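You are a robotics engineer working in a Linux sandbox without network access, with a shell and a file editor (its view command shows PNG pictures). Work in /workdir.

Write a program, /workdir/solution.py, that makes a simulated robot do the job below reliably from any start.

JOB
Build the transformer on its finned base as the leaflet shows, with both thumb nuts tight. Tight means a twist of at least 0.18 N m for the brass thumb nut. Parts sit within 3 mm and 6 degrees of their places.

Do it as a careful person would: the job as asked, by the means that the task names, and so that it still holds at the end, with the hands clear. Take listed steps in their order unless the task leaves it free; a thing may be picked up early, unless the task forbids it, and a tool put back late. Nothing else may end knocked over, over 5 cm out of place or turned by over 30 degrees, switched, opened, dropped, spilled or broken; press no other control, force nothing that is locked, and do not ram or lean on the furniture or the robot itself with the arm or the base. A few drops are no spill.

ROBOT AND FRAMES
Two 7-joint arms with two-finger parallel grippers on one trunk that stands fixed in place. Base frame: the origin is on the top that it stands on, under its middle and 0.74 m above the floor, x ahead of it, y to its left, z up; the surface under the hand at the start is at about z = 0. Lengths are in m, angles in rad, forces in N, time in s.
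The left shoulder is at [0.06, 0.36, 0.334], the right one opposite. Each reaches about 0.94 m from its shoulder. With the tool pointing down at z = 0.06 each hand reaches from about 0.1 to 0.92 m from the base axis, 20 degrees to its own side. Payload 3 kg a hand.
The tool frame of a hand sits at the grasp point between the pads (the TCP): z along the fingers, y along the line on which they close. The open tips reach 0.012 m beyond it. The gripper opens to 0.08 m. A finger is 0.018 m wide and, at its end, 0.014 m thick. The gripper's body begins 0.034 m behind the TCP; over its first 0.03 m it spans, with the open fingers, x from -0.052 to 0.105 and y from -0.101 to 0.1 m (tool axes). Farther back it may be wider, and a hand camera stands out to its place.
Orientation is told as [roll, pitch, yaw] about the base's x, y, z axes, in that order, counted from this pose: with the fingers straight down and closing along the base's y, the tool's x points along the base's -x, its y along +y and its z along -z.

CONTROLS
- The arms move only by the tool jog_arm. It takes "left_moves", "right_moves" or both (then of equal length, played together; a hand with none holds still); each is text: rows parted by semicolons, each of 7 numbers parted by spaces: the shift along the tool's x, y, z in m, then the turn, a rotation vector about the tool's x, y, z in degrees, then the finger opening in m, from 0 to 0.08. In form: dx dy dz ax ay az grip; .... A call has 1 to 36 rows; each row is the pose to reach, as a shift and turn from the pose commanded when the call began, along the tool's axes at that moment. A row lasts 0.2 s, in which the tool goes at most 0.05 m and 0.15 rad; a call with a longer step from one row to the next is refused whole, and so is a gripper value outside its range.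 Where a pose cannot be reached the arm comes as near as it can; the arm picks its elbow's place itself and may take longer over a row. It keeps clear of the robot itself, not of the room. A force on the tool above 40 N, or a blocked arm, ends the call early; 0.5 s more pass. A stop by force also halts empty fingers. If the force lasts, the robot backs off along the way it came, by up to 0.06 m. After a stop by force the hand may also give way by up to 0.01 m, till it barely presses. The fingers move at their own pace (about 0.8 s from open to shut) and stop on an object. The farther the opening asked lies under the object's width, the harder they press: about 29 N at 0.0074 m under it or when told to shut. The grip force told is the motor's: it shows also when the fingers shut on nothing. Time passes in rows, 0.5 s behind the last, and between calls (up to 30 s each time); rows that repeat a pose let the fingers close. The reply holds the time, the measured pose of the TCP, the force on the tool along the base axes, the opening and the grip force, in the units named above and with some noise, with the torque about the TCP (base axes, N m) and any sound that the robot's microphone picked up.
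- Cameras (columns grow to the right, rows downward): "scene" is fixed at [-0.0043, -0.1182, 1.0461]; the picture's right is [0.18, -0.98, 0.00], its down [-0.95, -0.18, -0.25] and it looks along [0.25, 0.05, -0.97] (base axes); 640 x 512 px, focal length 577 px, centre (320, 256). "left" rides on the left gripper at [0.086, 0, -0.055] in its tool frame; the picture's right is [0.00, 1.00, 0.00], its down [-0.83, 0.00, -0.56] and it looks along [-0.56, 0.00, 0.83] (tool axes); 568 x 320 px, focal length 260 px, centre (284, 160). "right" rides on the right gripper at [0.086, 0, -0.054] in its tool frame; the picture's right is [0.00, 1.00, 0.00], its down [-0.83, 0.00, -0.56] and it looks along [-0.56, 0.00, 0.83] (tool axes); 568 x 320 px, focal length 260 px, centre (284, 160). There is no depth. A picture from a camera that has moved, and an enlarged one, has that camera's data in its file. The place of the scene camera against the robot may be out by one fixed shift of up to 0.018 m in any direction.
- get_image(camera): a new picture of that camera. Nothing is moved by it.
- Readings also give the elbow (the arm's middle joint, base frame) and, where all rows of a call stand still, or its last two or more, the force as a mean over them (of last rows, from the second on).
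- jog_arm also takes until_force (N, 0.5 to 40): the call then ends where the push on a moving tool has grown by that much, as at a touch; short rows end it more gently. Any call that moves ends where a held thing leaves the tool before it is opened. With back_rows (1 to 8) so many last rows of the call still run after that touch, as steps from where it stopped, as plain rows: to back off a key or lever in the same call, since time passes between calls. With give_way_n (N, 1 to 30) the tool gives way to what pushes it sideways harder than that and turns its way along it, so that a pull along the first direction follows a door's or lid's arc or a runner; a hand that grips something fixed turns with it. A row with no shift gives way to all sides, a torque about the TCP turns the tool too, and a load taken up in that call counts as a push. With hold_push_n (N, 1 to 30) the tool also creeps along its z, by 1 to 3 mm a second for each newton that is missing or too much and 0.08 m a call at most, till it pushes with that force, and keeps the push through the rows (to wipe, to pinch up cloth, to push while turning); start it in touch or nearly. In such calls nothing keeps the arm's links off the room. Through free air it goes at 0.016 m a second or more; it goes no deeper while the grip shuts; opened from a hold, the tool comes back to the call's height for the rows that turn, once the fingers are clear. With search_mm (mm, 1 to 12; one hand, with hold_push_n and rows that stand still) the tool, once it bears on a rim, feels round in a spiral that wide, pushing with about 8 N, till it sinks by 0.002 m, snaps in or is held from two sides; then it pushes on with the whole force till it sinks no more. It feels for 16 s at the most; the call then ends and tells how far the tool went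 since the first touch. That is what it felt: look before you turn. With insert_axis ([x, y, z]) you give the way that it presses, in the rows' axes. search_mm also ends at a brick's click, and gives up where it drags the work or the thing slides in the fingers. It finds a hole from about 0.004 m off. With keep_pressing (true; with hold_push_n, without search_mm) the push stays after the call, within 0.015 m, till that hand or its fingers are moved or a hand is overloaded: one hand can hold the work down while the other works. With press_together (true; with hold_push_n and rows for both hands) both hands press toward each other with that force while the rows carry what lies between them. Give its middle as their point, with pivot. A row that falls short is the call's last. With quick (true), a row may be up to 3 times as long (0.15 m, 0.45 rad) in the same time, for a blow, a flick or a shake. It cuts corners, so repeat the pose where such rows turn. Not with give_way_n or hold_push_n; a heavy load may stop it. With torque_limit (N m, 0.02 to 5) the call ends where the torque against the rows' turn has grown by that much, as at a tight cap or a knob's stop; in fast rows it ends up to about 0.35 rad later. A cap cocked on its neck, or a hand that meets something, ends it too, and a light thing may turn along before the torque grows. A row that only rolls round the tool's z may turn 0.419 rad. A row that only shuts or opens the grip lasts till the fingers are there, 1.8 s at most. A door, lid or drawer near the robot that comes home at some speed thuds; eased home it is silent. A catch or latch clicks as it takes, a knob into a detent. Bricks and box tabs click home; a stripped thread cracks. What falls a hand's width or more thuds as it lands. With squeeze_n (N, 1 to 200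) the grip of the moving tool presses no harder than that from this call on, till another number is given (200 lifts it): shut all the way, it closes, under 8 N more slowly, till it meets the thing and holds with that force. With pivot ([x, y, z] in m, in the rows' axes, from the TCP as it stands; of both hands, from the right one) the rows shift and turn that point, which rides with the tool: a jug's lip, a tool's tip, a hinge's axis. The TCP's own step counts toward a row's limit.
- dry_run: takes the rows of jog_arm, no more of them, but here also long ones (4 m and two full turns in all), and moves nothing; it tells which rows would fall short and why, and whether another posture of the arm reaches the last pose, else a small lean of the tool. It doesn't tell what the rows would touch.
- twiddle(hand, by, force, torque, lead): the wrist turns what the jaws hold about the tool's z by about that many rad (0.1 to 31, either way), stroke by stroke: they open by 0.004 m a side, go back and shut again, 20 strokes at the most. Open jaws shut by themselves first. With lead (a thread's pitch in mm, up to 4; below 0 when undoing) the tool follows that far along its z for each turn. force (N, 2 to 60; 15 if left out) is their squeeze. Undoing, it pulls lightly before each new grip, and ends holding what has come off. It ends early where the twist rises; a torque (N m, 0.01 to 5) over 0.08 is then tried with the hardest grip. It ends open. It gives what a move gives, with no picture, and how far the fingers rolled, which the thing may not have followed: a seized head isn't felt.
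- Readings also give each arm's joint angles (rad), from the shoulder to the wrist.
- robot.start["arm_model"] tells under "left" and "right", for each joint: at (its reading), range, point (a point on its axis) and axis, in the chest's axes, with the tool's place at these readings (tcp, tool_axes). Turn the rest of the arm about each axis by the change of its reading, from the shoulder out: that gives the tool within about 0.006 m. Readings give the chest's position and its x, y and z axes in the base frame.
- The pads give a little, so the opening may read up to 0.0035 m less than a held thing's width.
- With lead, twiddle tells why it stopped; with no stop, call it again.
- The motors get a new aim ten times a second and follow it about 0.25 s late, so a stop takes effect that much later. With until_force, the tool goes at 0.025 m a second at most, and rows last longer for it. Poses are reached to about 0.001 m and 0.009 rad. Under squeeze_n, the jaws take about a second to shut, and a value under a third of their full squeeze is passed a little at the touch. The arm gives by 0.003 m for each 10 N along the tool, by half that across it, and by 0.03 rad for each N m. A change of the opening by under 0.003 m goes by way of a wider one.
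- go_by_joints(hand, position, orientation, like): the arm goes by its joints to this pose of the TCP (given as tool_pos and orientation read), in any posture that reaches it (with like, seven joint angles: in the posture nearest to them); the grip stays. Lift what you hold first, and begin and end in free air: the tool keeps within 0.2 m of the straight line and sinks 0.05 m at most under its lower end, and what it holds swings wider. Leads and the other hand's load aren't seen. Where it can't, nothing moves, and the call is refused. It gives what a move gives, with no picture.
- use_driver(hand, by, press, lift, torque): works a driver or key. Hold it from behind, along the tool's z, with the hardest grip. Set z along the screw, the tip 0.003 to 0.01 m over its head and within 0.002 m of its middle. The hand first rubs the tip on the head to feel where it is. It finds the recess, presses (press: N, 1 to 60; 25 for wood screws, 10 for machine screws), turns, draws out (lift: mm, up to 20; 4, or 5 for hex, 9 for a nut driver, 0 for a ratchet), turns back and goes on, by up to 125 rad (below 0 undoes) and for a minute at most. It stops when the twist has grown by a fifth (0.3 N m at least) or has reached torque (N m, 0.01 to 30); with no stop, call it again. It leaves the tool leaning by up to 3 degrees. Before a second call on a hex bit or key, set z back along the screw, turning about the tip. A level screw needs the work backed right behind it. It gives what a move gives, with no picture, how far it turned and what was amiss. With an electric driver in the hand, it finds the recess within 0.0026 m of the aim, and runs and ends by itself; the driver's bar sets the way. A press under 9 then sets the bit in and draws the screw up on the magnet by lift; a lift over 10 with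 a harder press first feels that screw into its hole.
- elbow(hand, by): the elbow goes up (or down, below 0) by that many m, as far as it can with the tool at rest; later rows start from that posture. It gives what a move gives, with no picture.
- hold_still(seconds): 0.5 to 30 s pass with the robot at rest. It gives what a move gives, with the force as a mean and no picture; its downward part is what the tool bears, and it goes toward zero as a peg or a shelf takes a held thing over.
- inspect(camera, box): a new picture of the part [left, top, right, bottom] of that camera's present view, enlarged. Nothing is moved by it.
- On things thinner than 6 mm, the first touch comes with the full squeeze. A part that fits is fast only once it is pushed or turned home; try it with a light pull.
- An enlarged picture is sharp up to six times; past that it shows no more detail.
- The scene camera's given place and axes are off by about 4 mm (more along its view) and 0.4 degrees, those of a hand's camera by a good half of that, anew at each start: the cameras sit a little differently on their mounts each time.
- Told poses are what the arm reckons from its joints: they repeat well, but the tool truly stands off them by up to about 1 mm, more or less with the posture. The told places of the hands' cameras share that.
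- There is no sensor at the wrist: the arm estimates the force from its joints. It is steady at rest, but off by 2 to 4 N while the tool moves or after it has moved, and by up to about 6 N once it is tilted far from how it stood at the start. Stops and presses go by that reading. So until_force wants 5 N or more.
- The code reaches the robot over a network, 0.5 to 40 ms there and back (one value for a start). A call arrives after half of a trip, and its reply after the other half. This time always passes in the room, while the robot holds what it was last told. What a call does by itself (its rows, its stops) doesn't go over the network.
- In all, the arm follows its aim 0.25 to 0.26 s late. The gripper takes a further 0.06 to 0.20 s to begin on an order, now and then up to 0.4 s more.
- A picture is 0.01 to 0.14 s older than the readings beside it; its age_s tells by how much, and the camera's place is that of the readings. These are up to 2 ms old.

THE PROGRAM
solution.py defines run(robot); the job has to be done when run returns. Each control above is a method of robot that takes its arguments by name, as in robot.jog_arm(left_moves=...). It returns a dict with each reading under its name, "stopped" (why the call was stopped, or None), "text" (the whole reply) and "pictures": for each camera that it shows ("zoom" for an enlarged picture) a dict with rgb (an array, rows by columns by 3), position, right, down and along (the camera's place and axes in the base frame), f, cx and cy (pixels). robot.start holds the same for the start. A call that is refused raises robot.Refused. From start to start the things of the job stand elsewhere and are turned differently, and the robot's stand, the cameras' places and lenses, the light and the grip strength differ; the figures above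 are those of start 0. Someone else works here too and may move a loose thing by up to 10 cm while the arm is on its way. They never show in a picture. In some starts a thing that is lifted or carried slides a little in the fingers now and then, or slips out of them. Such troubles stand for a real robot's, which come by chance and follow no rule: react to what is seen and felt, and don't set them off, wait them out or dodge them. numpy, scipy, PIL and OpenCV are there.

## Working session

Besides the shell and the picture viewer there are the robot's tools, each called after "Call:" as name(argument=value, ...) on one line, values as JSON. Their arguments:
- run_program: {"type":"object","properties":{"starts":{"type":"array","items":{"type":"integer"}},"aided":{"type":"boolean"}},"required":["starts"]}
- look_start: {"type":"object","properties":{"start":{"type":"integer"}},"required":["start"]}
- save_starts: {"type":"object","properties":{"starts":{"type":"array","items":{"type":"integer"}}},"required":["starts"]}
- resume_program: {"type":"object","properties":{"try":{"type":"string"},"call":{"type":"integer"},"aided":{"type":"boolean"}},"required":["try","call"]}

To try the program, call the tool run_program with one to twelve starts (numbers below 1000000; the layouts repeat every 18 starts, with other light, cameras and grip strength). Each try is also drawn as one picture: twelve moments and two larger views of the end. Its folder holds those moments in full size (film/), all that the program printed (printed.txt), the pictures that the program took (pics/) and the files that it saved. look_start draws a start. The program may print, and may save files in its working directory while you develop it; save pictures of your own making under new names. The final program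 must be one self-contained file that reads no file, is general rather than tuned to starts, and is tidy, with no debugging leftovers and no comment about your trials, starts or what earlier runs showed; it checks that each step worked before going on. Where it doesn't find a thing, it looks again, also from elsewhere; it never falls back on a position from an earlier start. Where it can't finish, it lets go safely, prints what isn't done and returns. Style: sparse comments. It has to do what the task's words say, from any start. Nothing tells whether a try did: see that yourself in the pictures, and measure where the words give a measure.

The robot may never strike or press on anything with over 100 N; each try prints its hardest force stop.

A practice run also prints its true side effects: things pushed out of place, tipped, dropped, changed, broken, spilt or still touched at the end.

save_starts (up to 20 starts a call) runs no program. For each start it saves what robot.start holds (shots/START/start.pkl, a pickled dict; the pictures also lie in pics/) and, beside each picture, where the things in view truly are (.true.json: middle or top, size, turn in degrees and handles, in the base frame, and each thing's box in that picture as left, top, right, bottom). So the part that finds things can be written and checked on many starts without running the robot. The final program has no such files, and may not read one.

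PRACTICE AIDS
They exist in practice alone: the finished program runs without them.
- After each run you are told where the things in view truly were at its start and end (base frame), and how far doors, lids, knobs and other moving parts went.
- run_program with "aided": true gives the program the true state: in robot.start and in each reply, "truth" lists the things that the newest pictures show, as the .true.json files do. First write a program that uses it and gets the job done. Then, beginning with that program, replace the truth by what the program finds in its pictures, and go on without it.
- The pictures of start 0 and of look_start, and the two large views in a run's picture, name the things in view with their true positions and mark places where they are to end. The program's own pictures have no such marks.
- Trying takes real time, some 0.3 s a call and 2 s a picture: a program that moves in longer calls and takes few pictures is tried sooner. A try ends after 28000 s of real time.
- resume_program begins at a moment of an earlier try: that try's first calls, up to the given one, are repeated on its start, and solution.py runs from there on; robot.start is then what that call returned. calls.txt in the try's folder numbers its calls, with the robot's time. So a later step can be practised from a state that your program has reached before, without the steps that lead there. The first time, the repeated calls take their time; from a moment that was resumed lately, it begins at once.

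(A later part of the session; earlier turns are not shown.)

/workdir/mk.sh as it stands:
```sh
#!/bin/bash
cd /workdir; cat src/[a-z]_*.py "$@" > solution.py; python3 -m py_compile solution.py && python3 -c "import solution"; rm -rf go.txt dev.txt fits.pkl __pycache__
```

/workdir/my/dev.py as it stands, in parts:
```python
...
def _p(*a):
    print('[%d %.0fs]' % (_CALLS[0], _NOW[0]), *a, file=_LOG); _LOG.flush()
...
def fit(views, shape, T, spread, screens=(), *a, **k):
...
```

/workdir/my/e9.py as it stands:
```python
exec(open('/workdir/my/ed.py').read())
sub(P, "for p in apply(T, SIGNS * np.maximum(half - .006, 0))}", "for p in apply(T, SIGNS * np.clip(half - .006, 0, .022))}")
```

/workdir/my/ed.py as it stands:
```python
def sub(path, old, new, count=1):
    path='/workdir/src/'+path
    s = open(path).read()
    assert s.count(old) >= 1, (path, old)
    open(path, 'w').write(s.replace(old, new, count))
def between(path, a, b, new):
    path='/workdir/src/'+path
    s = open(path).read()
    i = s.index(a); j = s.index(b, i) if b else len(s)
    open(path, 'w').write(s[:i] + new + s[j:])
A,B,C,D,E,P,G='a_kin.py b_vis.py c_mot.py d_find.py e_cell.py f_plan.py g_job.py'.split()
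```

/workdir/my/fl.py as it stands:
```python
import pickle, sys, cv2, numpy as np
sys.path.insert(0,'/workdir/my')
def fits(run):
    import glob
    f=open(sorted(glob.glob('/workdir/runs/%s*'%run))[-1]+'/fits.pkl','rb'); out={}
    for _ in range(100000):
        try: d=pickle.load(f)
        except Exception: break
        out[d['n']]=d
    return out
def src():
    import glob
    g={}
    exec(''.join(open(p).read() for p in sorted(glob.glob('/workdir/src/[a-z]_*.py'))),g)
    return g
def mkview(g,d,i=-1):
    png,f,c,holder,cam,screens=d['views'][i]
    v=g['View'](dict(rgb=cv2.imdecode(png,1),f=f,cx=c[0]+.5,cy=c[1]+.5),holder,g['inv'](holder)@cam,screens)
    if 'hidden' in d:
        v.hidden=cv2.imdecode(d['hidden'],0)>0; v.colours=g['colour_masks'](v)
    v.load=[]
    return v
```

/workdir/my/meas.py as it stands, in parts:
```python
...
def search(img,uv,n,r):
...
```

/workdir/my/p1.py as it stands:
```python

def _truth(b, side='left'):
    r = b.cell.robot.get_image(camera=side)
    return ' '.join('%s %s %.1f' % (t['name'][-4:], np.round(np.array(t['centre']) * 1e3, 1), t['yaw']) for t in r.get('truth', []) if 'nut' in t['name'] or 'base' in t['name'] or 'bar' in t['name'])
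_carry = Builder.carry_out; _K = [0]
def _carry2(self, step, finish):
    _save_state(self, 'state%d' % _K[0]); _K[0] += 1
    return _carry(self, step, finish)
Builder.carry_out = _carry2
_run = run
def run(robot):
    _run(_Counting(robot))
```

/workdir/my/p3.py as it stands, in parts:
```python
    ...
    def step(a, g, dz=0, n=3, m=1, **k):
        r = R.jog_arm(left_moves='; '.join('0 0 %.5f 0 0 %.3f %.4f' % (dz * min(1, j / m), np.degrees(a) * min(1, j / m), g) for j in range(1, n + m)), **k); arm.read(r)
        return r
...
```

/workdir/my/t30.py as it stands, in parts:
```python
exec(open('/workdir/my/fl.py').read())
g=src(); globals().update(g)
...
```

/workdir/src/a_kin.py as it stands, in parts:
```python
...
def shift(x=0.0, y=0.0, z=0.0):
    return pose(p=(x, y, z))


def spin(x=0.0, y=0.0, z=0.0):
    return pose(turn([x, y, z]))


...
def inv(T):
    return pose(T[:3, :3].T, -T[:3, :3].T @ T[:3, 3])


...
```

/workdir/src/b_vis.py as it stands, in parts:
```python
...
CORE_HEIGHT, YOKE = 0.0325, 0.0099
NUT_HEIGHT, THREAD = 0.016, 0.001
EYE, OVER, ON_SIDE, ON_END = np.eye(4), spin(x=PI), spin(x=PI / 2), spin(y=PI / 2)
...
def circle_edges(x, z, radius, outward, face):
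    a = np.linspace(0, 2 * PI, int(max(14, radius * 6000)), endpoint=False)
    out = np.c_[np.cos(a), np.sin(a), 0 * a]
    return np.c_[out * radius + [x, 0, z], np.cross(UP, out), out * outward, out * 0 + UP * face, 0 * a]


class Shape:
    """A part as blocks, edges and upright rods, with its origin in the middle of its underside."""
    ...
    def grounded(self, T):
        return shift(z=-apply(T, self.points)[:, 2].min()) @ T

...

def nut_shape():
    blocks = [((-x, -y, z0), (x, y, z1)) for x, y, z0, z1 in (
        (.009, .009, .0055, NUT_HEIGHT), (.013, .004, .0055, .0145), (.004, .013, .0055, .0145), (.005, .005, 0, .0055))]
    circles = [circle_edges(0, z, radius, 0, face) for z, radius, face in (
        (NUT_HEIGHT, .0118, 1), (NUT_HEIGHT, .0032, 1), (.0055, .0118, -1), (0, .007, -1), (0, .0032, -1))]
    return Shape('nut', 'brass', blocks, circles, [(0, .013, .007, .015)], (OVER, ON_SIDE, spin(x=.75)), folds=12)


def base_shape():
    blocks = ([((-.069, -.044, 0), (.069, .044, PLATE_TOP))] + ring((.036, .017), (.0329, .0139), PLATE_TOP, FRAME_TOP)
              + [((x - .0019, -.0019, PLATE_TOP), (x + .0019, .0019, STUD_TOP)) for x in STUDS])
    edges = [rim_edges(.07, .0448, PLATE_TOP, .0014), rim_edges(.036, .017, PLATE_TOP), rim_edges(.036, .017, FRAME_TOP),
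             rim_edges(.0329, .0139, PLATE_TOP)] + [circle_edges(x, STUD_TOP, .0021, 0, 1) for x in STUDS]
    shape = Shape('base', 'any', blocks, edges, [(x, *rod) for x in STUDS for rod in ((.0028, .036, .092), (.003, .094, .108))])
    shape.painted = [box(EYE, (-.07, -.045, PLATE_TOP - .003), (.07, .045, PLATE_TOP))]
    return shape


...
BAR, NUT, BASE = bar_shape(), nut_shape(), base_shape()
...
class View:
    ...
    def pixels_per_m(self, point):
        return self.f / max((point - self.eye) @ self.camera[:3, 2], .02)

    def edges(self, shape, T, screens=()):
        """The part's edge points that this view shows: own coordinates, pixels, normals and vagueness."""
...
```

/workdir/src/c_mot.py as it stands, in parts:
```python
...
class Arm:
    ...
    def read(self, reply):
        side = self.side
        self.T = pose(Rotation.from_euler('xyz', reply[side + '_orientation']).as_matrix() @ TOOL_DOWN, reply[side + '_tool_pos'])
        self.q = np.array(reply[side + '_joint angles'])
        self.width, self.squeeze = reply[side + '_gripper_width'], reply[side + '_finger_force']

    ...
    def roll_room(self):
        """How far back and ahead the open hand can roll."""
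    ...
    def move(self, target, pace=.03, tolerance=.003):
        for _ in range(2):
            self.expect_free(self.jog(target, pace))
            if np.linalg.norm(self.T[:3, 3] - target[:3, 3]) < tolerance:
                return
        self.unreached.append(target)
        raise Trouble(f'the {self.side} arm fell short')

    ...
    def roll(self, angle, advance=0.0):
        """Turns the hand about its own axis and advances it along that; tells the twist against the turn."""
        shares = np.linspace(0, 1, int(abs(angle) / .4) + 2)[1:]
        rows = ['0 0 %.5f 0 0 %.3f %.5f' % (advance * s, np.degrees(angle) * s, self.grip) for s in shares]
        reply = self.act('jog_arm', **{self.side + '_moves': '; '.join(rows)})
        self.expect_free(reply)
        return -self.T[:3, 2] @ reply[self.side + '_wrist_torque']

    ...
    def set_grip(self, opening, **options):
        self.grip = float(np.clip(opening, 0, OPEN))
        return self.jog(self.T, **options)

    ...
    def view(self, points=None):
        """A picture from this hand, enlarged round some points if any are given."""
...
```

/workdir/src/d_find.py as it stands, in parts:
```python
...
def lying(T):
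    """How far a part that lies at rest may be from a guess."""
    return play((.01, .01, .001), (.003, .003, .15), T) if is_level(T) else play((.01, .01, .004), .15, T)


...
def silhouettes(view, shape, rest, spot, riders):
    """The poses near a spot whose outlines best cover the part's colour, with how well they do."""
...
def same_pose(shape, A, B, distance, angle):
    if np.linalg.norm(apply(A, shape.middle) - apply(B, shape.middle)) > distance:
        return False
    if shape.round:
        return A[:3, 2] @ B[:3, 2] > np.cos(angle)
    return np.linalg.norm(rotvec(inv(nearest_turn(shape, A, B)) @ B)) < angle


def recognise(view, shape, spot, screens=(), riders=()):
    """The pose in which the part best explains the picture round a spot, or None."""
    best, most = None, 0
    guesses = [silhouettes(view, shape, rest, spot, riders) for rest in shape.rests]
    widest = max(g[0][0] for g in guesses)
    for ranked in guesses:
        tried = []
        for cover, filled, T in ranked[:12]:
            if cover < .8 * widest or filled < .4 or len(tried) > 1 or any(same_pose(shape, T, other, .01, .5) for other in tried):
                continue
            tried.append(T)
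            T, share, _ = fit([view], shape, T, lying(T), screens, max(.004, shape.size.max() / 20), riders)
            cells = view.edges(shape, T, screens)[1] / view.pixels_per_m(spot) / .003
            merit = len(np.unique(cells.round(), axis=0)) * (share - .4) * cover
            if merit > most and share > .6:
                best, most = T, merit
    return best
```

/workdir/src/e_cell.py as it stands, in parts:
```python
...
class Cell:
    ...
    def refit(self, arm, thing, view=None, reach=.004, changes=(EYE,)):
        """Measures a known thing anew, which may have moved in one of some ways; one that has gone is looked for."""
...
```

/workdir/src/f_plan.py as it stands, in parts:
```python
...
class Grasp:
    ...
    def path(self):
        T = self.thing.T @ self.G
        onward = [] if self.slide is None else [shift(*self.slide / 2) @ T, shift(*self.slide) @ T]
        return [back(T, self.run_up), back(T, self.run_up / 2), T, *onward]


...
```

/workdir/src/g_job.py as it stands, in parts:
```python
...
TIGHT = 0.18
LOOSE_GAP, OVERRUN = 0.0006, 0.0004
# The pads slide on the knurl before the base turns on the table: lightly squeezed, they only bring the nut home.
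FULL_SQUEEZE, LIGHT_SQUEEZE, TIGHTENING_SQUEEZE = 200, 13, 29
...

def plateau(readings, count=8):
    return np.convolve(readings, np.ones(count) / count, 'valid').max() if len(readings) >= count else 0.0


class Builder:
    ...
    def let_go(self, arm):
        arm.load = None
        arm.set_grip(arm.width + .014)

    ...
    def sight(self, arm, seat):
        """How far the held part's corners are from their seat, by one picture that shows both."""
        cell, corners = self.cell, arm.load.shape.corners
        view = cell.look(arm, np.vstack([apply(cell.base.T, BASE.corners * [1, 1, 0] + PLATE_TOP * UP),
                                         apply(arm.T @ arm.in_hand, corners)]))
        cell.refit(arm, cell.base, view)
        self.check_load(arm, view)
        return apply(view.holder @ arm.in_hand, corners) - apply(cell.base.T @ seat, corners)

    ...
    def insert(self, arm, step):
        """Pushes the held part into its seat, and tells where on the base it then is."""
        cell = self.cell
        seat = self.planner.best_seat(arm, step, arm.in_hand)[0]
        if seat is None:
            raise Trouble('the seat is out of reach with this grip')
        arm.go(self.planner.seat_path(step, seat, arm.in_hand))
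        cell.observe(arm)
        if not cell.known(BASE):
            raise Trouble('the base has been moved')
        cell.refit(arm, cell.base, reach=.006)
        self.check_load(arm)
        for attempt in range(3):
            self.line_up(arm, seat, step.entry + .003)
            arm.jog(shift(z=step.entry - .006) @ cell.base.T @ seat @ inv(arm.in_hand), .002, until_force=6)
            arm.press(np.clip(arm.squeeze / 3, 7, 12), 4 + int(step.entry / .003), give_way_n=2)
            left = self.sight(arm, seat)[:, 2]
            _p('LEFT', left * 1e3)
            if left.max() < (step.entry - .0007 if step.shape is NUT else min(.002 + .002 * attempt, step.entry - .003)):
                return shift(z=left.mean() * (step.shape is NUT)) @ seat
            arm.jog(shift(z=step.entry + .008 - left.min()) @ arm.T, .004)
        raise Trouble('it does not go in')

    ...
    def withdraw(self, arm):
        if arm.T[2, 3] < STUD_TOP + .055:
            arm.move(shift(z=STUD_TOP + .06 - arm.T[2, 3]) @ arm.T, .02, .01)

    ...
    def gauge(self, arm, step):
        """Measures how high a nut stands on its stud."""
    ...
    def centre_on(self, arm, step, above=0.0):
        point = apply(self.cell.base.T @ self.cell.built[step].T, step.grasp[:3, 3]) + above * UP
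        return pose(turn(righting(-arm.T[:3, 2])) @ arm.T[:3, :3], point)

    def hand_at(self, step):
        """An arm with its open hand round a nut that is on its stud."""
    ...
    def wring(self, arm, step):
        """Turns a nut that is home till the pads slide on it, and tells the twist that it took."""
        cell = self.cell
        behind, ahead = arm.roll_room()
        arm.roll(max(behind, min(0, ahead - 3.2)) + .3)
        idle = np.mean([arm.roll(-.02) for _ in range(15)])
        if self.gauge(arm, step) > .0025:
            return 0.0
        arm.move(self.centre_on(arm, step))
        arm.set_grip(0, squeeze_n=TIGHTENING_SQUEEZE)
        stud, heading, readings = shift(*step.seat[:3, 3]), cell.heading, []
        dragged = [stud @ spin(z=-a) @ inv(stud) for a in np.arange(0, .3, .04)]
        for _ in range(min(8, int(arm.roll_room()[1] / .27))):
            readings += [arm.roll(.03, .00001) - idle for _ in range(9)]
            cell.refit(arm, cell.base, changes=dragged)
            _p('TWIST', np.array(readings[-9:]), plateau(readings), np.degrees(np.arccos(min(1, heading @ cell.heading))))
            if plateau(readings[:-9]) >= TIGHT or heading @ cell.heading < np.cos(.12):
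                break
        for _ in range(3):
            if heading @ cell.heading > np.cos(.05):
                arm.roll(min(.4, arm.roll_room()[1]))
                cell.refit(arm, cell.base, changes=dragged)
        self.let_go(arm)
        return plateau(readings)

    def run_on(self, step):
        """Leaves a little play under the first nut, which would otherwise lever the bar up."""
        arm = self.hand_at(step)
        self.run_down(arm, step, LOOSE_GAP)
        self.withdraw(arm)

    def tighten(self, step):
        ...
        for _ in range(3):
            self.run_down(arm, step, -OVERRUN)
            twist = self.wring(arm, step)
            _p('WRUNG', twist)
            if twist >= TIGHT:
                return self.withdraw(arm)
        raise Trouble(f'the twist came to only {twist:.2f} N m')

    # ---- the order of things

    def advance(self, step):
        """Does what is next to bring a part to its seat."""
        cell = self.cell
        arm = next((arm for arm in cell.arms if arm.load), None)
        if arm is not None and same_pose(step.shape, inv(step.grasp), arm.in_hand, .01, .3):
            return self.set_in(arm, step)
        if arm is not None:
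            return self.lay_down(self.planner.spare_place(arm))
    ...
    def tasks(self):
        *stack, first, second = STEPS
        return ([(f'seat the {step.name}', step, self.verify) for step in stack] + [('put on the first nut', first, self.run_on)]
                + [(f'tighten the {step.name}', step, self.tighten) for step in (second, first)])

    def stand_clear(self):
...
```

```bash
cd /workdir; cp -r src src_old5; python3 - <<'EOF'
exec(open('/workdir/my/ed.py').read())
between(B,'def nut_shape','def base_shape','''def nut_shape():
    blocks = [((-x, -y, z0), (x, y, z1)) for x, y, z0, z1 in (
        (.009, .009, COLLAR, NUT_HEIGHT), (.013, .004, COLLAR + .001, .0145), (.004, .013, COLLAR + .001, .0145),
        (.0053, .0053, 0, COLLAR), (.007, .0027, 0, COLLAR), (.0027, .007, 0, COLLAR))]
    circles = [circle_edges(0, z, radius, 0, face) for z, radius, face in (
        (NUT_HEIGHT, .0118, 1), (NUT_HEIGHT, .0032, 1), (COLLAR, .0118, -1), (0, .0075, -1), (0, .0032, -1))]
    return Shape('nut', 'brass', blocks, circles, [(0, .013, .007, .015)], (OVER, ON_SIDE, spin(x=.75)), folds=12)


''')
sub(B,'NUT_HEIGHT, THREAD = 0.016, 0.001','NUT_HEIGHT, COLLAR, THREAD = 0.016, 0.005, 0.001')
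EOF
cat > my/t31.py <<'EOF'
exec(open('/workdir/my/fl.py').read())
import glob,os
g=src(); globals().update(g)
np.set_printoptions(precision=2,suppress=True)
def rec(view, shape, spot, screens=(), riders=()):
    out=[]
    guesses = [silhouettes(view, shape, rest, spot, riders) for rest in shape.rests]
    widest = max(g[0][0] for g in guesses)
    for k,ranked in enumerate(guesses):
        tried = []
        for cover, filled, T in ranked[:12]:
            if cover < .8 * widest or filled < .4 or len(tried) > 1 or any(same_pose(shape, T, other, .01, .5) for other in tried):
                continue
            tried.append(T)
            T, share, _ = fit([view], shape, T, lying(T), screens, max(.004, shape.size.max() / 20), riders)
            cells = view.edges(shape, T, screens)[1] / view.pixels_per_m(spot) / .003
            n=len(np.unique(cells.round(), axis=0))
            out.append('r%d c%.2f s%.2f n%d dz%.1f m%.0f'%(k,cover/widest,share,n,(T-shape.grounded(T))[2,3]*1e3,n*(share-.4)*cover/widest))
    return out
for run in sys.argv[1:]:
  for r in sorted(glob.glob('/workdir/runs/%s*'%run)):
    F=fits(os.path.basename(r))
    for n,d in F.items():
        if d['who']=='recognise' and d['shape']=='nut':
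            v=mkview(g,d)
            print(os.path.basename(r),n,'%.0f'%(np.linalg.norm(v.eye-d['spot'])*1e3),None if d['r'] is None else round(d['r'][2,2],1),' | '.join(rec(v,NUT,d['spot'],*d['a'][:1])))
EOF
OMP_NUM_THREADS=1 python3 my/t31.py 044_start49 044_start3 044_start4[0-5]
```

```text
044_start49 8 554 1.0 r0 c0.97 s0.90 n44 dz-0.8 m21 | r1 c0.97 s0.46 n56 dz0.3 m4 | r2 c0.94 s0.46 n46 dz0.0 m2 | r2 c0.93 s0.45 n35 dz-0.7 m2 | r3 c1.00 s0.44 n40 dz-0.9 m2 | r3 c0.99 s0.37 n39 dz-2.4 m-1
044_start49 9 531 1.0 r0 c0.97 s0.97 n35 dz-1.8 m19 | r1 c0.97 s0.52 n48 dz-0.3 m6 | r2 c0.93 s0.43 n36 dz0.2 m1 | r2 c0.91 s0.38 n34 dz0.4 m-1 | r3 c1.00 s0.38 n36 dz-1.1 m-1 | r3 c0.99 s0.41 n32 dz-1.2 m0
044_start49 97 223 1.0 r0 c0.96 s1.00 n36 dz-0.1 m21 | r1 c0.98 s0.54 n48 dz4.2 m7 | r2 c0.92 s0.50 n32 dz-0.6 m3 | r2 c0.90 s0.53 n38 dz-0.0 m4 | r3 c1.00 s0.40 n35 dz-5.2 m0 | r3 c1.00 s0.44 n32 dz-4.4 m1
044_start49 107 229 1.0 r0 c0.97 s0.84 n36 dz-4.0 m15 | r1 c0.98 s0.81 n49 dz0.5 m20 | r2 c0.92 s0.52 n33 dz0.0 m4 | r2 c0.91 s0.49 n28 dz-0.8 m2 | r3 c1.00 s0.52 n36 dz-2.2 m4 | r3 c0.99 s0.52 n33 dz-4.1 m4
044_start49 108 223 1.0 r0 c0.97 s0.99 n39 dz0.2 m22 | r1 c0.98 s0.55 n54 dz4.1 m8 | r2 c0.91 s0.52 n36 dz-0.4 m4 | r2 c0.91 s0.47 n32 dz0.2 m2 | r3 c1.00 s0.54 n35 dz-5.8 m5 | r3 c1.00 s0.70 n38 dz-1.8 m11
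044_start49 139 223 -1.0 r0 c0.96 s0.81 n36 dz-4.9 m14 | r1 c0.99 s0.84 n52 dz-0.3 m23 | r2 c0.93 s0.57 n33 dz-0.3 m5 | r2 c0.92 s0.59 n34 dz-0.7 m6 | r3 c1.00 s0.53 n36 dz-5.3 m5 | r3 c1.00 s0.52 n32 dz-7.7 m4
044_start49 140 186 -1.0 r0 c0.96 s0.61 n33 dz-1.0 m7 | r1 c1.00 s0.93 n40 dz0.4 m21 | r2 c0.99 s0.57 n43 dz0.6 m7 | r2 c0.98 s0.55 n46 dz-1.3 m7 | r3 c0.96 s0.66 n33 dz-7.8 m8 | r3 c0.96 s0.59 n37 dz-1.0 m7
044_start49 144 209 1.0 r0 c0.96 s0.78 n35 dz-3.4 m13 | r1 c0.97 s0.82 n45 dz0.6 m18 | r2 c1.00 s0.54 n41 dz1.4 m6 | r2 c0.98 s0.53 n33 dz-0.4 m4 | r3 c0.98 s0.46 n33 dz-8.1 m2 | r3 c0.98 s0.43 n32 dz-5.1 m1
044_start49 145 223 1.0 r0 c0.96 s0.81 n38 dz-4.8 m15 | r1 c0.98 s0.82 n56 dz-0.2 m23 | r2 c0.93 s0.54 n32 dz0.6 m4 | r2 c0.92 s0.54 n33 dz-0.0 m4 | r3 c1.00 s0.49 n33 dz-9.9 m3 | r3 c1.00 s0.46 n33 dz-6.5 m2
044_start36 6 570 1.0 r0 c1.00 s0.86 n35 dz-0.4 m16 | r1 c0.99 s0.44 n48 dz1.0 m2 | r2 c0.95 s0.35 n43 dz-0.3 m-2 | r2 c0.94 s0.47 n40 dz-0.3 m2 | r3 c1.00 s0.38 n39 dz0.4 m-1 | r3 c1.00 s0.41 n37 dz-2.9 m0
044_start36 7 702 None r0 c0.95 s0.00 n39 dz0.0 m-15 | r1 c0.94 s0.00 n50 dz0.0 m-19 | r2 c0.99 s0.00 n44 dz0.0 m-17 | r2 c0.99 s0.00 n50 dz0.0 m-20 | r3 c1.00 s0.00 n39 dz0.0 m-16 | r3 c1.00 s0.00 n41 dz0.0 m-16
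044_start36 9 512 1.0 r0 c0.96 s0.87 n31 dz-1.2 m14 | r1 c0.96 s0.42 n46 dz0.3 m1 | r2 c0.93 s0.57 n27 dz0.1 m4 | r2 c0.93 s0.41 n35 dz0.2 m0 | r3 c1.00 s0.33 n29 dz-1.2 m-2 | r3 c0.99 s0.58 n30 dz3.6 m5
044_start36 100 222 1.0 r0 c0.99 s0.88 n36 dz0.3 m17 | r1 c0.99 s0.46 n53 dz3.6 m3 | r2 c0.92 s0.53 n34 dz1.0 m4 | r2 c0.91 s0.48 n35 dz-0.7 m2 | r3 c1.00 s0.35 n34 dz-1.8 m-2 | r3 c1.00 s0.33 n33 dz-10.6 m-2
044_start36 130 222 1.0 r0 c0.99 s0.90 n35 dz-0.8 m17 | r1 c1.00 s0.53 n45 dz3.0 m6 | r2 c0.99 s0.44 n41 dz0.0 m1 | r2 c0.97 s0.35 n34 dz-0.2 m-1 | r3 c1.00 s0.43 n37 dz-1.6 m1 | r3 c0.99 s0.44 n37 dz-2.0 m2
044_start36 135 231 1.0 r0 c0.99 s0.88 n36 dz0.5 m17 | r1 c1.00 s0.47 n47 dz4.0 m4 | r2 c0.96 s0.46 n36 dz0.2 m2 | r2 c0.95 s0.43 n39 dz-0.5 m1 | r3 c1.00 s0.36 n40 dz1.9 m-2 | r3 c0.99 s0.40 n36 dz3.0 m0
044_start36 137 223 1.0 r0 c0.98 s0.91 n42 dz0.2 m21 | r1 c0.98 s0.50 n55 dz3.5 m6 | r2 c0.91 s0.42 n33 dz-0.1 m1 | r2 c0.90 s0.43 n30 dz0.5 m1 | r3 c1.00 s0.35 n36 dz-3.2 m-2 | r3 c1.00 s0.53 n41 dz5.8 m5
044_start37 7 557 1.0 r0 c0.99 s0.87 n38 dz-0.3 m18 | r1 c0.99 s0.45 n53 dz1.1 m3 | r2 c0.95 s0.43 n41 dz-0.2 m1 | r2 c0.94 s0.35 n35 dz-0.0 m-2 | r3 c1.00 s0.44 n38 dz0.1 m2 | r3 c1.00 s0.40 n37 dz1.5 m0
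044_start37 9 703 None 
044_start37 10 487 1.0 r0 c0.97 s0.96 n38 dz1.9 m21 | r1 c0.97 s0.50 n52 dz2.3 m5 | r2 c0.87 s0.48 n28 dz0.1 m2 | r2 c0.86 s0.39 n28 dz-0.5 m-0 | r3 c1.00 s0.48 n36 dz0.6 m3 | r3 c0.99 s0.98 n37 dz2.8 m21
044_start37 77 218 1.0 r0 c0.96 s1.00 n35 dz-1.8 m20 | r1 c0.97 s0.55 n50 dz2.5 m7 | r2 c0.92 s0.49 n32 dz0.2 m3 | r2 c0.90 s0.45 n37 dz-0.0 m2 | r3 c1.00 s0.77 n38 dz2.7 m14 | r3 c1.00 s0.73 n38 dz-0.2 m13
044_start37 108 148 1.0 r0 c1.00 s0.91 n34 dz-1.5 m17 | r1 c1.00 s0.59 n47 dz3.2 m9 | r2 c0.99 s0.46 n42 dz0.4 m2 | r2 c0.97 s0.53 n40 dz-0.2 m5 | r3 c0.99 s0.44 n34 dz-2.6 m1 | r3 c0.99 s0.41 n35 dz3.5 m0
044_start38 7 567 1.0 r0 c0.98 s0.91 n41 dz-0.8 m21 | r1 c0.98 s0.47 n53 dz0.9 m4 | r2 c0.95 s0.53 n40 dz-0.4 m5 | r2 c0.94 s0.52 n44 dz-0.1 m5 | r3 c1.00 s0.44 n41 dz-1.7 m2 | r3 c1.00 s0.43 n37 dz1.0 m1
044_start38 8 606 1.0 r0 c0.99 s0.90 n38 dz-0.6 m19 | r1 c1.00 s0.53 n48 dz0.8 m6 | r2 c0.98 s0.48 n45 dz-0.0 m3 | r2 c0.98 s0.52 n43 dz0.3 m5 | r3 c0.99 s0.43 n39 dz-7.8 m1 | r3 c0.98 s0.37 n40 dz-5.6 m-1
044_start38 108 214 1.0 r0 c0.96 s1.00 n37 dz-0.9 m21 | r1 c0.96 s0.54 n50 dz3.5 m7 | r2 c0.90 s0.48 n33 dz0.6 m2 | r2 c0.90 s0.54 n33 dz-0.2 m4 | r3 c1.00 s0.69 n41 dz1.7 m12 | r3 c0.99 s0.76 n35 dz2.3 m13
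044_start38 139 220 1.0 r0 c0.97 s1.00 n39 dz0.1 m23 | r1 c0.98 s0.55 n58 dz4.5 m9 | r2 c0.90 s0.52 n34 dz0.0 m4 | r2 c0.90 s0.51 n32 dz0.8 m3 | r3 c1.00 s0.99 n40 dz0.6 m24 | r3 c1.00 s0.51 n31 dz-10.8 m3
044_start40 7 543 1.0 r0 c0.99 s0.92 n37 dz0.2 m19 | r1 c0.99 s0.47 n51 dz1.7 m4 | r2 c0.93 s0.42 n38 dz0.1 m1 | r2 c0.92 s0.42 n31 dz0.1 m1 | r3 c1.00 s0.43 n37 dz0.6 m1 | r3 c1.00 s0.46 n38 dz1.4 m2
044_start40 9 702 None 
044_start40 10 494 1.0 r0 c0.97 s0.96 n37 dz0.2 m20 | r1 c0.96 s0.51 n54 dz1.7 m6 | r2 c0.89 s0.42 n32 dz-0.2 m1 | r2 c0.88 s0.38 n28 dz0.1 m-1 | r3 c1.00 s0.34 n32 dz-2.0 m-2 | r3 c1.00 s0.43 n34 dz-8.7 m1
044_start40 113 219 1.0 r0 c0.97 s1.00 n32 dz-0.2 m19 | r1 c0.98 s0.54 n49 dz4.1 m7 | r2 c0.91 s0.54 n31 dz-0.2 m4 | r2 c0.90 s0.49 n36 dz-0.6 m3 | r3 c1.00 s1.00 n34 dz0.2 m20 | r3 c1.00 s0.51 n32 dz-13.4 m3
044_start40 144 219 1.0 r0 c0.97 s1.00 n38 dz-0.2 m22 | r1 c0.98 s0.56 n51 dz4.1 m8 | r2 c0.92 s0.53 n32 dz0.7 m4 | r2 c0.91 s0.54 n35 dz-0.3 m4 | r3 c1.00 s0.43 n34 dz-10.3 m1 | r3 c1.00 s0.45 n31 dz-8.3 m1
044_start42 7 660 1.0 r0 c1.00 s0.93 n41 dz-1.4 m22 | r1 c1.00 s0.54 n51 dz0.3 m7 | r2 c1.00 s0.43 n49 dz0.0 m1 | r2 c0.99 s0.44 n41 dz-0.5 m1 | r3 c0.98 s0.34 n40 dz-1.2 m-2 | r3 c0.97 s0.38 n40 dz-5.2 m-1
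044_start42 8 508 1.0 r0 c0.96 s1.00 n37 dz-2.8 m21 | r1 c0.96 s0.55 n53 dz0.1 m8 | r2 c0.91 s0.46 n33 dz-0.4 m2 | r2 c0.90 s0.37 n34 dz-0.2 m-1 | r3 c1.00 s0.44 n36 dz-1.7 m2 | r3 c0.99 s0.69 n38 dz7.6 m11
044_start42 122 223 1.0 r0 c0.96 s1.00 n39 dz-0.0 m22 | r1 c0.96 s0.54 n55 dz4.2 m7 | r2 c0.89 s0.50 n32 dz0.5 m3 | r2 c0.88 s0.47 n34 dz-0.5 m2 | r3 c1.00 s0.73 n43 dz2.7 m14 | r3 c1.00 s0.75 n39 dz2.6 m14
044_start42 158 152 1.0 r0 c0.97 s0.88 n33 dz0.1 m15 | r1 c1.00 s0.49 n45 dz4.7 m4 | r2 c0.99 s0.48 n38 dz-0.9 m3 | r2 c0.98 s0.40 n35 dz0.5 m0 | r3 c1.00 s0.75 n34 dz2.8 m12 | r3 c1.00 s0.45 n33 dz-1.8 m2
044_start42 162 489 1.0 r0 c0.97 s1.00 n38 dz-1.5 m22 | r1 c0.96 s0.56 n50 dz1.2 m8 | r2 c0.88 s0.44 n28 dz-0.1 m1 | r2 c0.88 s0.34 n25 dz-0.1 m-1 | r3 c1.00 s0.80 n40 dz1.7 m16 | r3 c1.00 s0.79 n41 dz1.6 m16
044_start42 163 223 1.0 r0 c0.95 s0.88 n33 dz0.7 m15 | r1 c0.98 s0.49 n44 dz4.9 m4 | r2 c0.96 s0.50 n40 dz-0.4 m4 | r2 c0.96 s0.53 n36 dz-0.6 m4 | r3 c1.00 s0.50 n34 dz-2.6 m3 | r3 c0.99 s0.67 n43 dz1.0 m11
044_start42 166 224 1.0 r0 c0.97 s0.94 n36 dz0.6 m19 | r1 c0.97 s0.49 n48 dz4.4 m4 | r2 c0.93 s0.49 n38 dz-0.1 m3 | r2 c0.93 s0.49 n40 dz-0.5 m3 | r3 c1.00 s0.49 n37 dz0.2 m4 | r3 c1.00 s0.72 n37 dz4.1 m12
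044_start42 167 223 1.0 r0 c0.97 s1.00 n34 dz0.7 m20 | r1 c0.95 s0.55 n51 dz4.9 m7 | r2 c0.87 s0.50 n33 dz0.3 m3 | r2 c0.86 s0.52 n36 dz0.5 m4 | r3 c1.00 s0.85 n38 dz0.7 m17 | r3 c0.99 s0.80 n34 dz-0.8 m13
044_start44 7 596 1.0 r0 c1.00 s0.89 n39 dz0.6 m19 | r1 c1.00 s0.51 n50 dz2.0 m6 | r2 c0.98 s0.46 n45 dz0.1 m3 | r2 c0.97 s0.46 n46 dz-0.2 m3 | r3 c1.00 s0.45 n41 dz-1.7 m2 | r3 c1.00 s0.39 n39 dz-3.0 m-0
044_start44 8 494 1.0 r0 c0.97 s1.00 n39 dz-0.7 m23 | r1 c0.97 s0.55 n54 dz1.8 m8 | r2 c0.90 s0.51 n36 dz0.3 m3 | r2 c0.89 s0.37 n32 dz0.2 m-1 | r3 c1.00 s0.82 n36 dz3.5 m15 | r3 c0.99 s0.74 n41 dz5.7 m14
044_start44 111 219 1.0 r0 c0.97 s0.97 n40 dz0.6 m22 | r1 c0.97 s0.54 n53 dz4.4 m7 | r2 c0.90 s0.47 n31 dz0.5 m2 | r2 c0.89 s0.53 n38 dz-0.2 m4 | r3 c1.00 s0.41 n33 dz-6.2 m0 | r3 c1.00 s0.98 n38 dz0.8 m22
044_start44 142 219 1.0 r0 c0.97 s0.97 n31 dz-0.1 m17 | r1 c0.97 s0.54 n49 dz4.1 m7 | r2 c0.91 s0.50 n31 dz-0.1 m3 | r2 c0.90 s0.46 n37 dz0.4 m2 | r3 c1.00 s0.47 n31 dz-0.5 m2 | r3 c1.00 s0.75 n36 dz0.2 m13
044_start45 7 543 1.0 r0 c0.98 s0.82 n36 dz-0.3 m15 | r1 c0.98 s0.40 n53 dz1.1 m0 | r2 c0.94 s0.42 n38 dz-0.4 m1 | r2 c0.92 s0.43 n36 dz-0.0 m1 | r3 c1.00 s0.42 n40 dz-0.5 m1 | r3 c1.00 s0.47 n36 dz3.5 m3
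044_start45 8 541 1.0 r0 c0.98 s0.87 n35 dz-0.3 m16 | r1 c0.98 s0.46 n50 dz1.2 m3 | r2 c0.93 s0.41 n39 dz0.0 m0 | r2 c0.92 s0.42 n35 dz-0.3 m1 | r3 c1.00 s0.61 n38 dz3.1 m8 | r3 c1.00 s0.41 n36 dz4.0 m0
044_start45 78 222 1.0 r0 c0.97 s1.00 n37 dz-1.3 m21 | r1 c0.97 s0.54 n49 dz3.0 m7 | r2 c0.90 s0.56 n33 dz-0.4 m5 | r2 c0.89 s0.49 n34 dz-0.5 m3 | r3 c1.00 s0.75 n39 dz1.1 m14 | r3 c0.99 s0.49 n34 dz-11.9 m3
044_start45 109 221 1.0 r0 c0.96 s1.00 n42 dz-1.3 m24 | r1 c0.97 s0.54 n52 dz3.1 m7 | r2 c0.91 s0.45 n34 dz0.7 m1 | r2 c0.90 s0.48 n34 dz-0.2 m2 | r3 c1.00 s0.97 n42 dz-1.4 m24 | r3 c1.00 s0.76 n40 dz3.1 m14
```

```bash
cd /workdir; grep -h "LEFT" runs/04[1-4]*/dev.txt | sed 's/.*LEFT \[//; s/\]//' | awk '{mn=$1;mx=$1; for(i=2;i<=NF;i++){if($i<mn)mn=$i; if($i>mx)mx=$i}; printf "%.1f/%.1f ", mn,mx} END{print ""}'; grep -h "check_load nut" runs/04[1-4]*/dev.txt | grep -v XXXX | awk '{print $7}' | sort | uniq -c | awk '{printf "%s:%s ",$2,$1}'; echo; grep -h "refit base share" runs/04[1-4]*/dev.txt | awk '{print $7}' | sort | uniq -c | awk '{printf "%s:%s ",$2,$1}'
```

```text
-0.5/-0.1 -0.2/0.1 0.3/0.3 -0.8/-0.5 -0.2/0.2 5.8/5.9 5.9/6.0 -0.4/-0.1 -0.1/0.1 0.5/0.5 -0.2/-0.1 -0.7/0.2 6.0/6.3 5.8/5.9 -0.5/-0.1 -0.3/-0.2 0.3/0.5 -0.6/-0.1 0.1/0.2 6.2/6.4 6.3/6.5 -0.5/-0.1 -0.8/0.2 0.2/0.3 -0.7/-0.0 0.1/0.6 6.2/6.4 6.0/6.2 -0.5/-0.3 -0.2/0.3 0.3/0.4 -0.8/-0.3 -0.7/-0.6 6.6/6.7 5.4/5.6 -0.2/-0.2 -0.4/0.3 0.1/0.5 0.3/0.4 -0.1/0.1 5.8/6.1 6.1/6.2 -0.4/-0.2 -0.4/0.2 0.1/0.4 -1.1/-0.5 -0.5/0.3 6.4/6.5 5.8/6.0 -0.4/-0.2 -0.5/-0.0 0.2/0.3 -0.2/0.4 -0.3/-0.0 6.0/6.3 6.6/6.8 -0.6/-0.2 -0.3/0.1 0.2/0.4 -0.5/-0.2 -0.7/-0.0 6.9/7.0 6.6/6.7 -0.2/-0.1 -0.3/0.1 0.3/0.3 -0.3/0.1 -0.1/0.5 5.6/5.6 6.5/6.5 -0.3/-0.3 -0.5/0.1 0.1/0.4 -0.7/-0.0 -0.8/-0.5 5.6/6.0 5.7/5.8 -0.5/-0.1 -0.7/0.3 0.0/0.3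 -0.9/-0.3 -0.7/-0.3 5.5/5.8 6.2/6.4 -0.6/-0.3 -0.1/0.1 0.4/0.4 -0.9/-0.6 -0.4/-0.1 6.6/6.9 -4.7/-4.3 -0.2/-0.2 -0.2/0.3 0.3/0.4 1.2/1.8 0.9/1.1 5.0/5.2 6.9/7.1 -0.3/-0.1 1.0/1.1 0.2/0.4 -1.4/-0.2 0.9/1.2 5.7/5.8 5.7/5.9 -0.5/-0.2 -0.3/0.1 0.2/0.3 -0.4/-0.0 0.1/1.0 6.1/6.2 6.4/6.5 
0.07:1 0.12:2 0.13:1 0.22:2 0.33:1 0.40:3 0.43:1 0.47:2 0.49:1 0.53:2 0.55:2 0.56:2 0.57:6 0.58:1 0.59:2 0.60:4 0.61:1 0.63:3 0.64:1 0.66:1 0.67:5 0.68:1 0.70:1 0.71:1 0.74:1 0.90:1 0.92:3 0.94:6 0.95:7 0.96:18 0.97:6 0.98:41 0.99:36 1.00:30 
0.24:1 0.30:1 0.33:3 0.34:2 0.36:2 0.37:1 0.38:1 0.40:4 0.41:1 0.42:2 0.43:1 0.45:4 0.46:1 0.47:1 0.48:1 0.49:2 0.50:2 0.52:2 0.53:2 0.56:1 0.59:2 0.60:1 0.62:1 0.65:1 0.66:1 0.71:2 0.72:2 0.75:1 0.76:2 0.77:1 0.78:4 0.79:4 0.80:7 0.81:9 0.82:10 0.83:9 0.84:13 0.85:17 0.86:19 0.87:22 0.88:43 0.89:43 0.90:45 0.91:63 0.92:78 0.93:81 0.94:94 0.95:103 0.96:111 0.97:88 0.98:54 0.99:26 1.00:13 
```

```bash
cd /workdir; grep -h "refit \|locate " runs/04[1-4]*/dev.txt | grep "fit#" | sed 's/ coil//; s/ bar//' | awk '$7<0.72{print $4,$5,$7}' | sort | awk '{k=$1" "$2; a[k]=a[k]" "$3} END{for(k in a) print k":"a[k]}'; grep -n "refit base share 0\.\(5[0-9]\|6\|7[0-5]\)" runs/04[1-4]*/dev.txt | cut -c1-150
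```

```text
refit blue: 0.04
refit core: 0.00 0.02 0.08 0.09 0.09 0.10 0.19 0.38 0.68 0.70 0.70 0.71
refit yellow: 0.48 0.52 0.54
refit base: 0.24 0.30 0.33 0.33 0.33 0.34 0.34 0.36 0.36 0.37 0.38 0.40 0.40 0.40 0.40 0.41 0.42 0.42 0.43 0.45 0.45 0.45 0.45 0.46 0.47 0.48 0.49 0.49 0.50 0.50 0.52 0.52 0.53 0.53 0.56 0.59 0.59 0.60 0.62 0.65 0.66 0.71 0.71
refit nut: 0.60 0.62 0.65 0.66 0.66
refit clamp: 0.50 0.69 0.69
locate nut: 0.26 0.45 0.48 0.71
runs/041_start46/dev.txt:610:[584 794s]   fit#219 refit base share 0.72 n 452 d [0.1 -0.8 0.1|-0.1 0.3 -2.8] 
runs/041_start61/dev.txt:521:[520 727s]   fit#181 refit base share 0.75 n 526 d [-0.2 -0.1 -0.1|-0.0 0.1 -0.0] 
runs/041_start71/dev.txt:473:[452 614s]   fit#174 refit base share 0.71 n 372 d [-0.6 -0.5 -0.0|0.1 0.1 -0.1] 
runs/044_start36/dev.txt:524:[549 698s]   fit#200 refit base share 0.53 n 525 d [-2.9 1.0 -0.6|0.0 0.1 -1.8] 
runs/044_start37/dev.txt:409:[387 459s]   fit#154 refit base share 0.50 n 451 d [2.7 -3.4 -0.3|-0.0 0.0 -5.4] 
runs/044_start37/dev.txt:411:[387 459s]   fit#156 refit base share 0.59 n 455 d [2.7 -2.0 -1.2|-0.0 0.1 -4.3] 
runs/044_start37/dev.txt:412:[387 459s]   fit#157 refit base share 0.65 n 461 d [2.3 -2.1 -1.1|-0.1 0.2 -3.7] 
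runs/044_start38/dev.txt:551:[522 646s]   fit#209 refit base share 0.52 n 528 d [0.7 0.7 -1.3|0.1 0.0 -2.1] 
runs/044_start38/dev.txt:560:[543 663s]   fit#212 refit base share 0.60 n 518 d [-0.5 0.7 0.5|0.1 0.3 -1.8] 
runs/044_start47/dev.txt:455:[432 568s]   fit#171 refit base share 0.56 n 520 d [-0.2 -1.3 -0.1|0.1 0.0 -0.9] 
runs/044_start47/dev.txt:461:[444 577s]   fit#174 refit base share 0.53 n 465 d [-1.0 -0.3 0.1|0.0 0.2 -1.0] 
runs/044_start47/dev.txt:464:[454 584s]   fit#176 refit base share 0.71 n 508 d [0.1 -0.0 -0.2|-0.1 0.0 0.1] 
runs/044_start47/dev.txt:465:[454 584s]   fit#177 refit base share 0.72 n 508 d [0.2 -1.9 -0.2|-0.1 0.0 2.3] 
runs/044_start47/dev.txt:466:[454 584s]   fit#178 refit base share 0.59 n 500 d [0.0 -1.5 -0.2|-0.0 -0.1 4.6] 
runs/044_start47/dev.txt:467:[454 584s]   fit#179 refit base share 0.62 n 500 d [0.1 -3.0 -0.2|-0.0 -0.2 6.9] 
runs/044_start64/dev.txt:648:[640 853s]   fit#238 refit base share 0.50 n 508 d [-1.2 -1.8 -1.0|0.1 0.0 -0.6] 
runs/044_start64/dev.txt:654:[652 862s]   fit#241 refit base share 0.52 n 453 d [-0.6 -0.0 0.3|0.0 0.0 0.1] 
runs/044_start64/dev.txt:655:[652 862s]   fit#242 refit base share 0.66 n 450 d [-1.1 1.0 -0.2|0.2 0.1 0.1] 
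```

```bash
cd /workdir; cat > my/t32.py <<'EOF'
exec(open('/workdir/my/fl.py').read())
import glob,os,re
for run in sys.argv[1:]:
  for r in sorted(glob.glob('/workdir/runs/%s*'%run)):
    F=fits(os.path.basename(r)); y0=None; last=0; out=[]; ctx=''
    for line in open(r+'/dev.txt'):
        m=re.search(r'>> (\w+)',line)
        if m: ctx=m.group(1)
        if 'jog_arm' in line and ('stroke' in line or 'roll<' in line or 'wring' in line): pass
        m=re.search(r'fit#(\d+) refit base share ([\d.]+)',line)
        if m and float(m.group(2))>.75:
            T=F[int(m.group(1))]['r'][0]; y=np.degrees(np.arctan2(T[1,0],T[0,0]))
            if y0 is None: y0=y
            d=(y-y0+90)%180-90
            if abs(d-last)>1.5: out.append('%s:%.0f'%(ctx,d)); last=d
        if 'TWIST' in line: ctx='ratchet?'
    print(os.path.basename(r),' '.join(out),'| total %.0f'%d)
EOF
python3 my/t32.py 041 044
```

```text
041_start46 run_down:-2 wring:-4 ratchet?:-9 wring:-10 ratchet?:-30 | total -30
041_start57 insert:-2 run_down:-3 run_down:-6 wring:-9 ratchet?:-14 wring:-16 | total -17
041_start61 ratchet?:-2 wring:-5 ratchet?:-7 | total -7
041_start71 run_down:-2 ratchet?:-4 wring:-6 ratchet?:-10 | total -10
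044_start36 ratchet?:-2 run_down:-4 wring:-6 ratchet?:-9 | total -9
044_start37 run_down:-2 run_down:-0 ratchet?:-19 ratchet?:-22 ratchet?:-36 | total -36
044_start38 wring:-2 hand_at:-3 hand_at:-8 wring:-12 ratchet?:-14 ratchet?:-21 | total -21
044_start40 wring:-2 run_down:-4 ratchet?:-6 | total -6
044_start42 run_down:-3 ratchet?:-5 | total -5
044_start44 run_down:2 ratchet?:-16 wring:-18 ratchet?:-28 | total -28
044_start45 run_down:-2 ratchet?:-7 run_down:-10 | total -11
044_start47 run_down:-2 run_down:-3 wring:-7 ratchet?:-11 wring:-14 | total -15
044_start49 hand_at:-5 ratchet?:-12 ratchet?:-23 | total -23
044_start50 run_down:2 run_down:0 wring:-2 run_down:-4 | total -5
044_start64 run_down:-2 wring:-4 wring:-8 | total -10
044_start79 insert:-2 ratchet?:-3 | total -3
```

```bash
cd /workdir; python3 - <<'EOF'
exec(open('/workdir/my/ed.py').read())
sub(D,'''            merit = len(np.unique(cells.round(), axis=0)) * (share - .4) * cover
''','''            aloft = (T - shape.grounded(T))[2, 3]
            merit = len(np.unique(cells.round(), axis=0)) * (share - .4) * cover / (1 + (aloft / .008) ** 2)
''')
sub(G,'''def plateau(readings''','''def dragged(part):
    """The ways in which the base may have been turned along with a part on it."""
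    pivot = shift(*part.T[:2, 3])
    return [pivot @ spin(z=-a) @ inv(pivot) for a in np.arange(0, .3, .04)]


def plateau(readings''')
sub(G,'''            if left.max() < (step.entry - .0007 if step.shape is NUT else min(.002 + .002 * attempt, step.entry - .003)):
                return shift(z=left.mean() * (step.shape is NUT)) @ seat
''','''            if step.shape is NUT and step.entry - .005 < left.min() and left.max() < step.entry - .0007:
                return shift(z=left.mean()) @ seat
            if step.shape is not NUT and left.max() < min(.002 + .002 * attempt, step.entry - .003):
                return seat
''')
sub(G,'''        cell.refit(arm, cell.base, view)
        fits =''','''        cell.refit(arm, cell.base, view, changes=dragged(part))
        fits =''')
between(G,'        if self.gauge(arm, step) > .0025:','    def run_on','''        if abs(self.gauge(arm, step)) > HOME:
            return 0.0
        arm.move(self.centre_on(arm, step))
        arm.set_grip(0, squeeze_n=TIGHTENING_SQUEEZE)
        heading, readings, changes = cell.heading, [], dragged(cell.built[step])
        for _ in range(min(8, int(arm.roll_room()[1] / .27))):
            readings += [arm.roll(.03, .00001) - idle for _ in range(9)]
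            cell.refit(arm, cell.base, changes=changes)
            _p('TWIST', np.array(readings[-9:]), plateau(readings), np.degrees(np.arccos(min(1, heading @ cell.heading))))
            if plateau(readings[:-9]) >= TIGHT or heading @ cell.heading < np.cos(.1):
                break
        for _ in range(min(8, int(arm.roll_room()[1] / .15))):
            if heading @ cell.heading < np.cos(.05) or plateau(readings) > 1.7 * TIGHT:
                break
            arm.roll(.15)
            cell.refit(arm, cell.base, changes=changes)
        self.let_go(arm)
        return plateau(readings)

''')
sub(G,'LOOSE_GAP, OVERRUN = 0.0006, 0.0004','LOOSE_GAP, OVERRUN, HOME = 0.0006, 0.0004, 0.0025')
sub(G,'''    # ---- the order of things
''','''    def confirm(self, step):
        """Makes sure that a nut is still down on the bar now that the other one presses on it too."""
        arm = self.hand_at(step)
        if abs(self.gauge(arm, step)) > HOME:
            return self.tighten(step)
        self.withdraw(arm)

    # ---- the order of things
''')
sub(G,'''for step in (second, first)])''','''for step in (second, first)]
                + [('check the clamp', second, self.confirm)])''')
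EOF
./mk.sh my/dev.py my/p1.py; grep -n "" runs/044_start49/calls.txt | sed -n 316,324p | cut -c1-150
```

```text
316:316 400.2 s jog_arm
317:317 401.7 s jog_arm
318:318 403.7 s jog_arm
319:319 405.0 s jog_arm
320:320 406.5 s jog_arm
321:321 406.5 s get_image
322:322 406.6 s inspect
323:323 409.8 s go_by_joints
324:324 412.0 s go_by_joints
```

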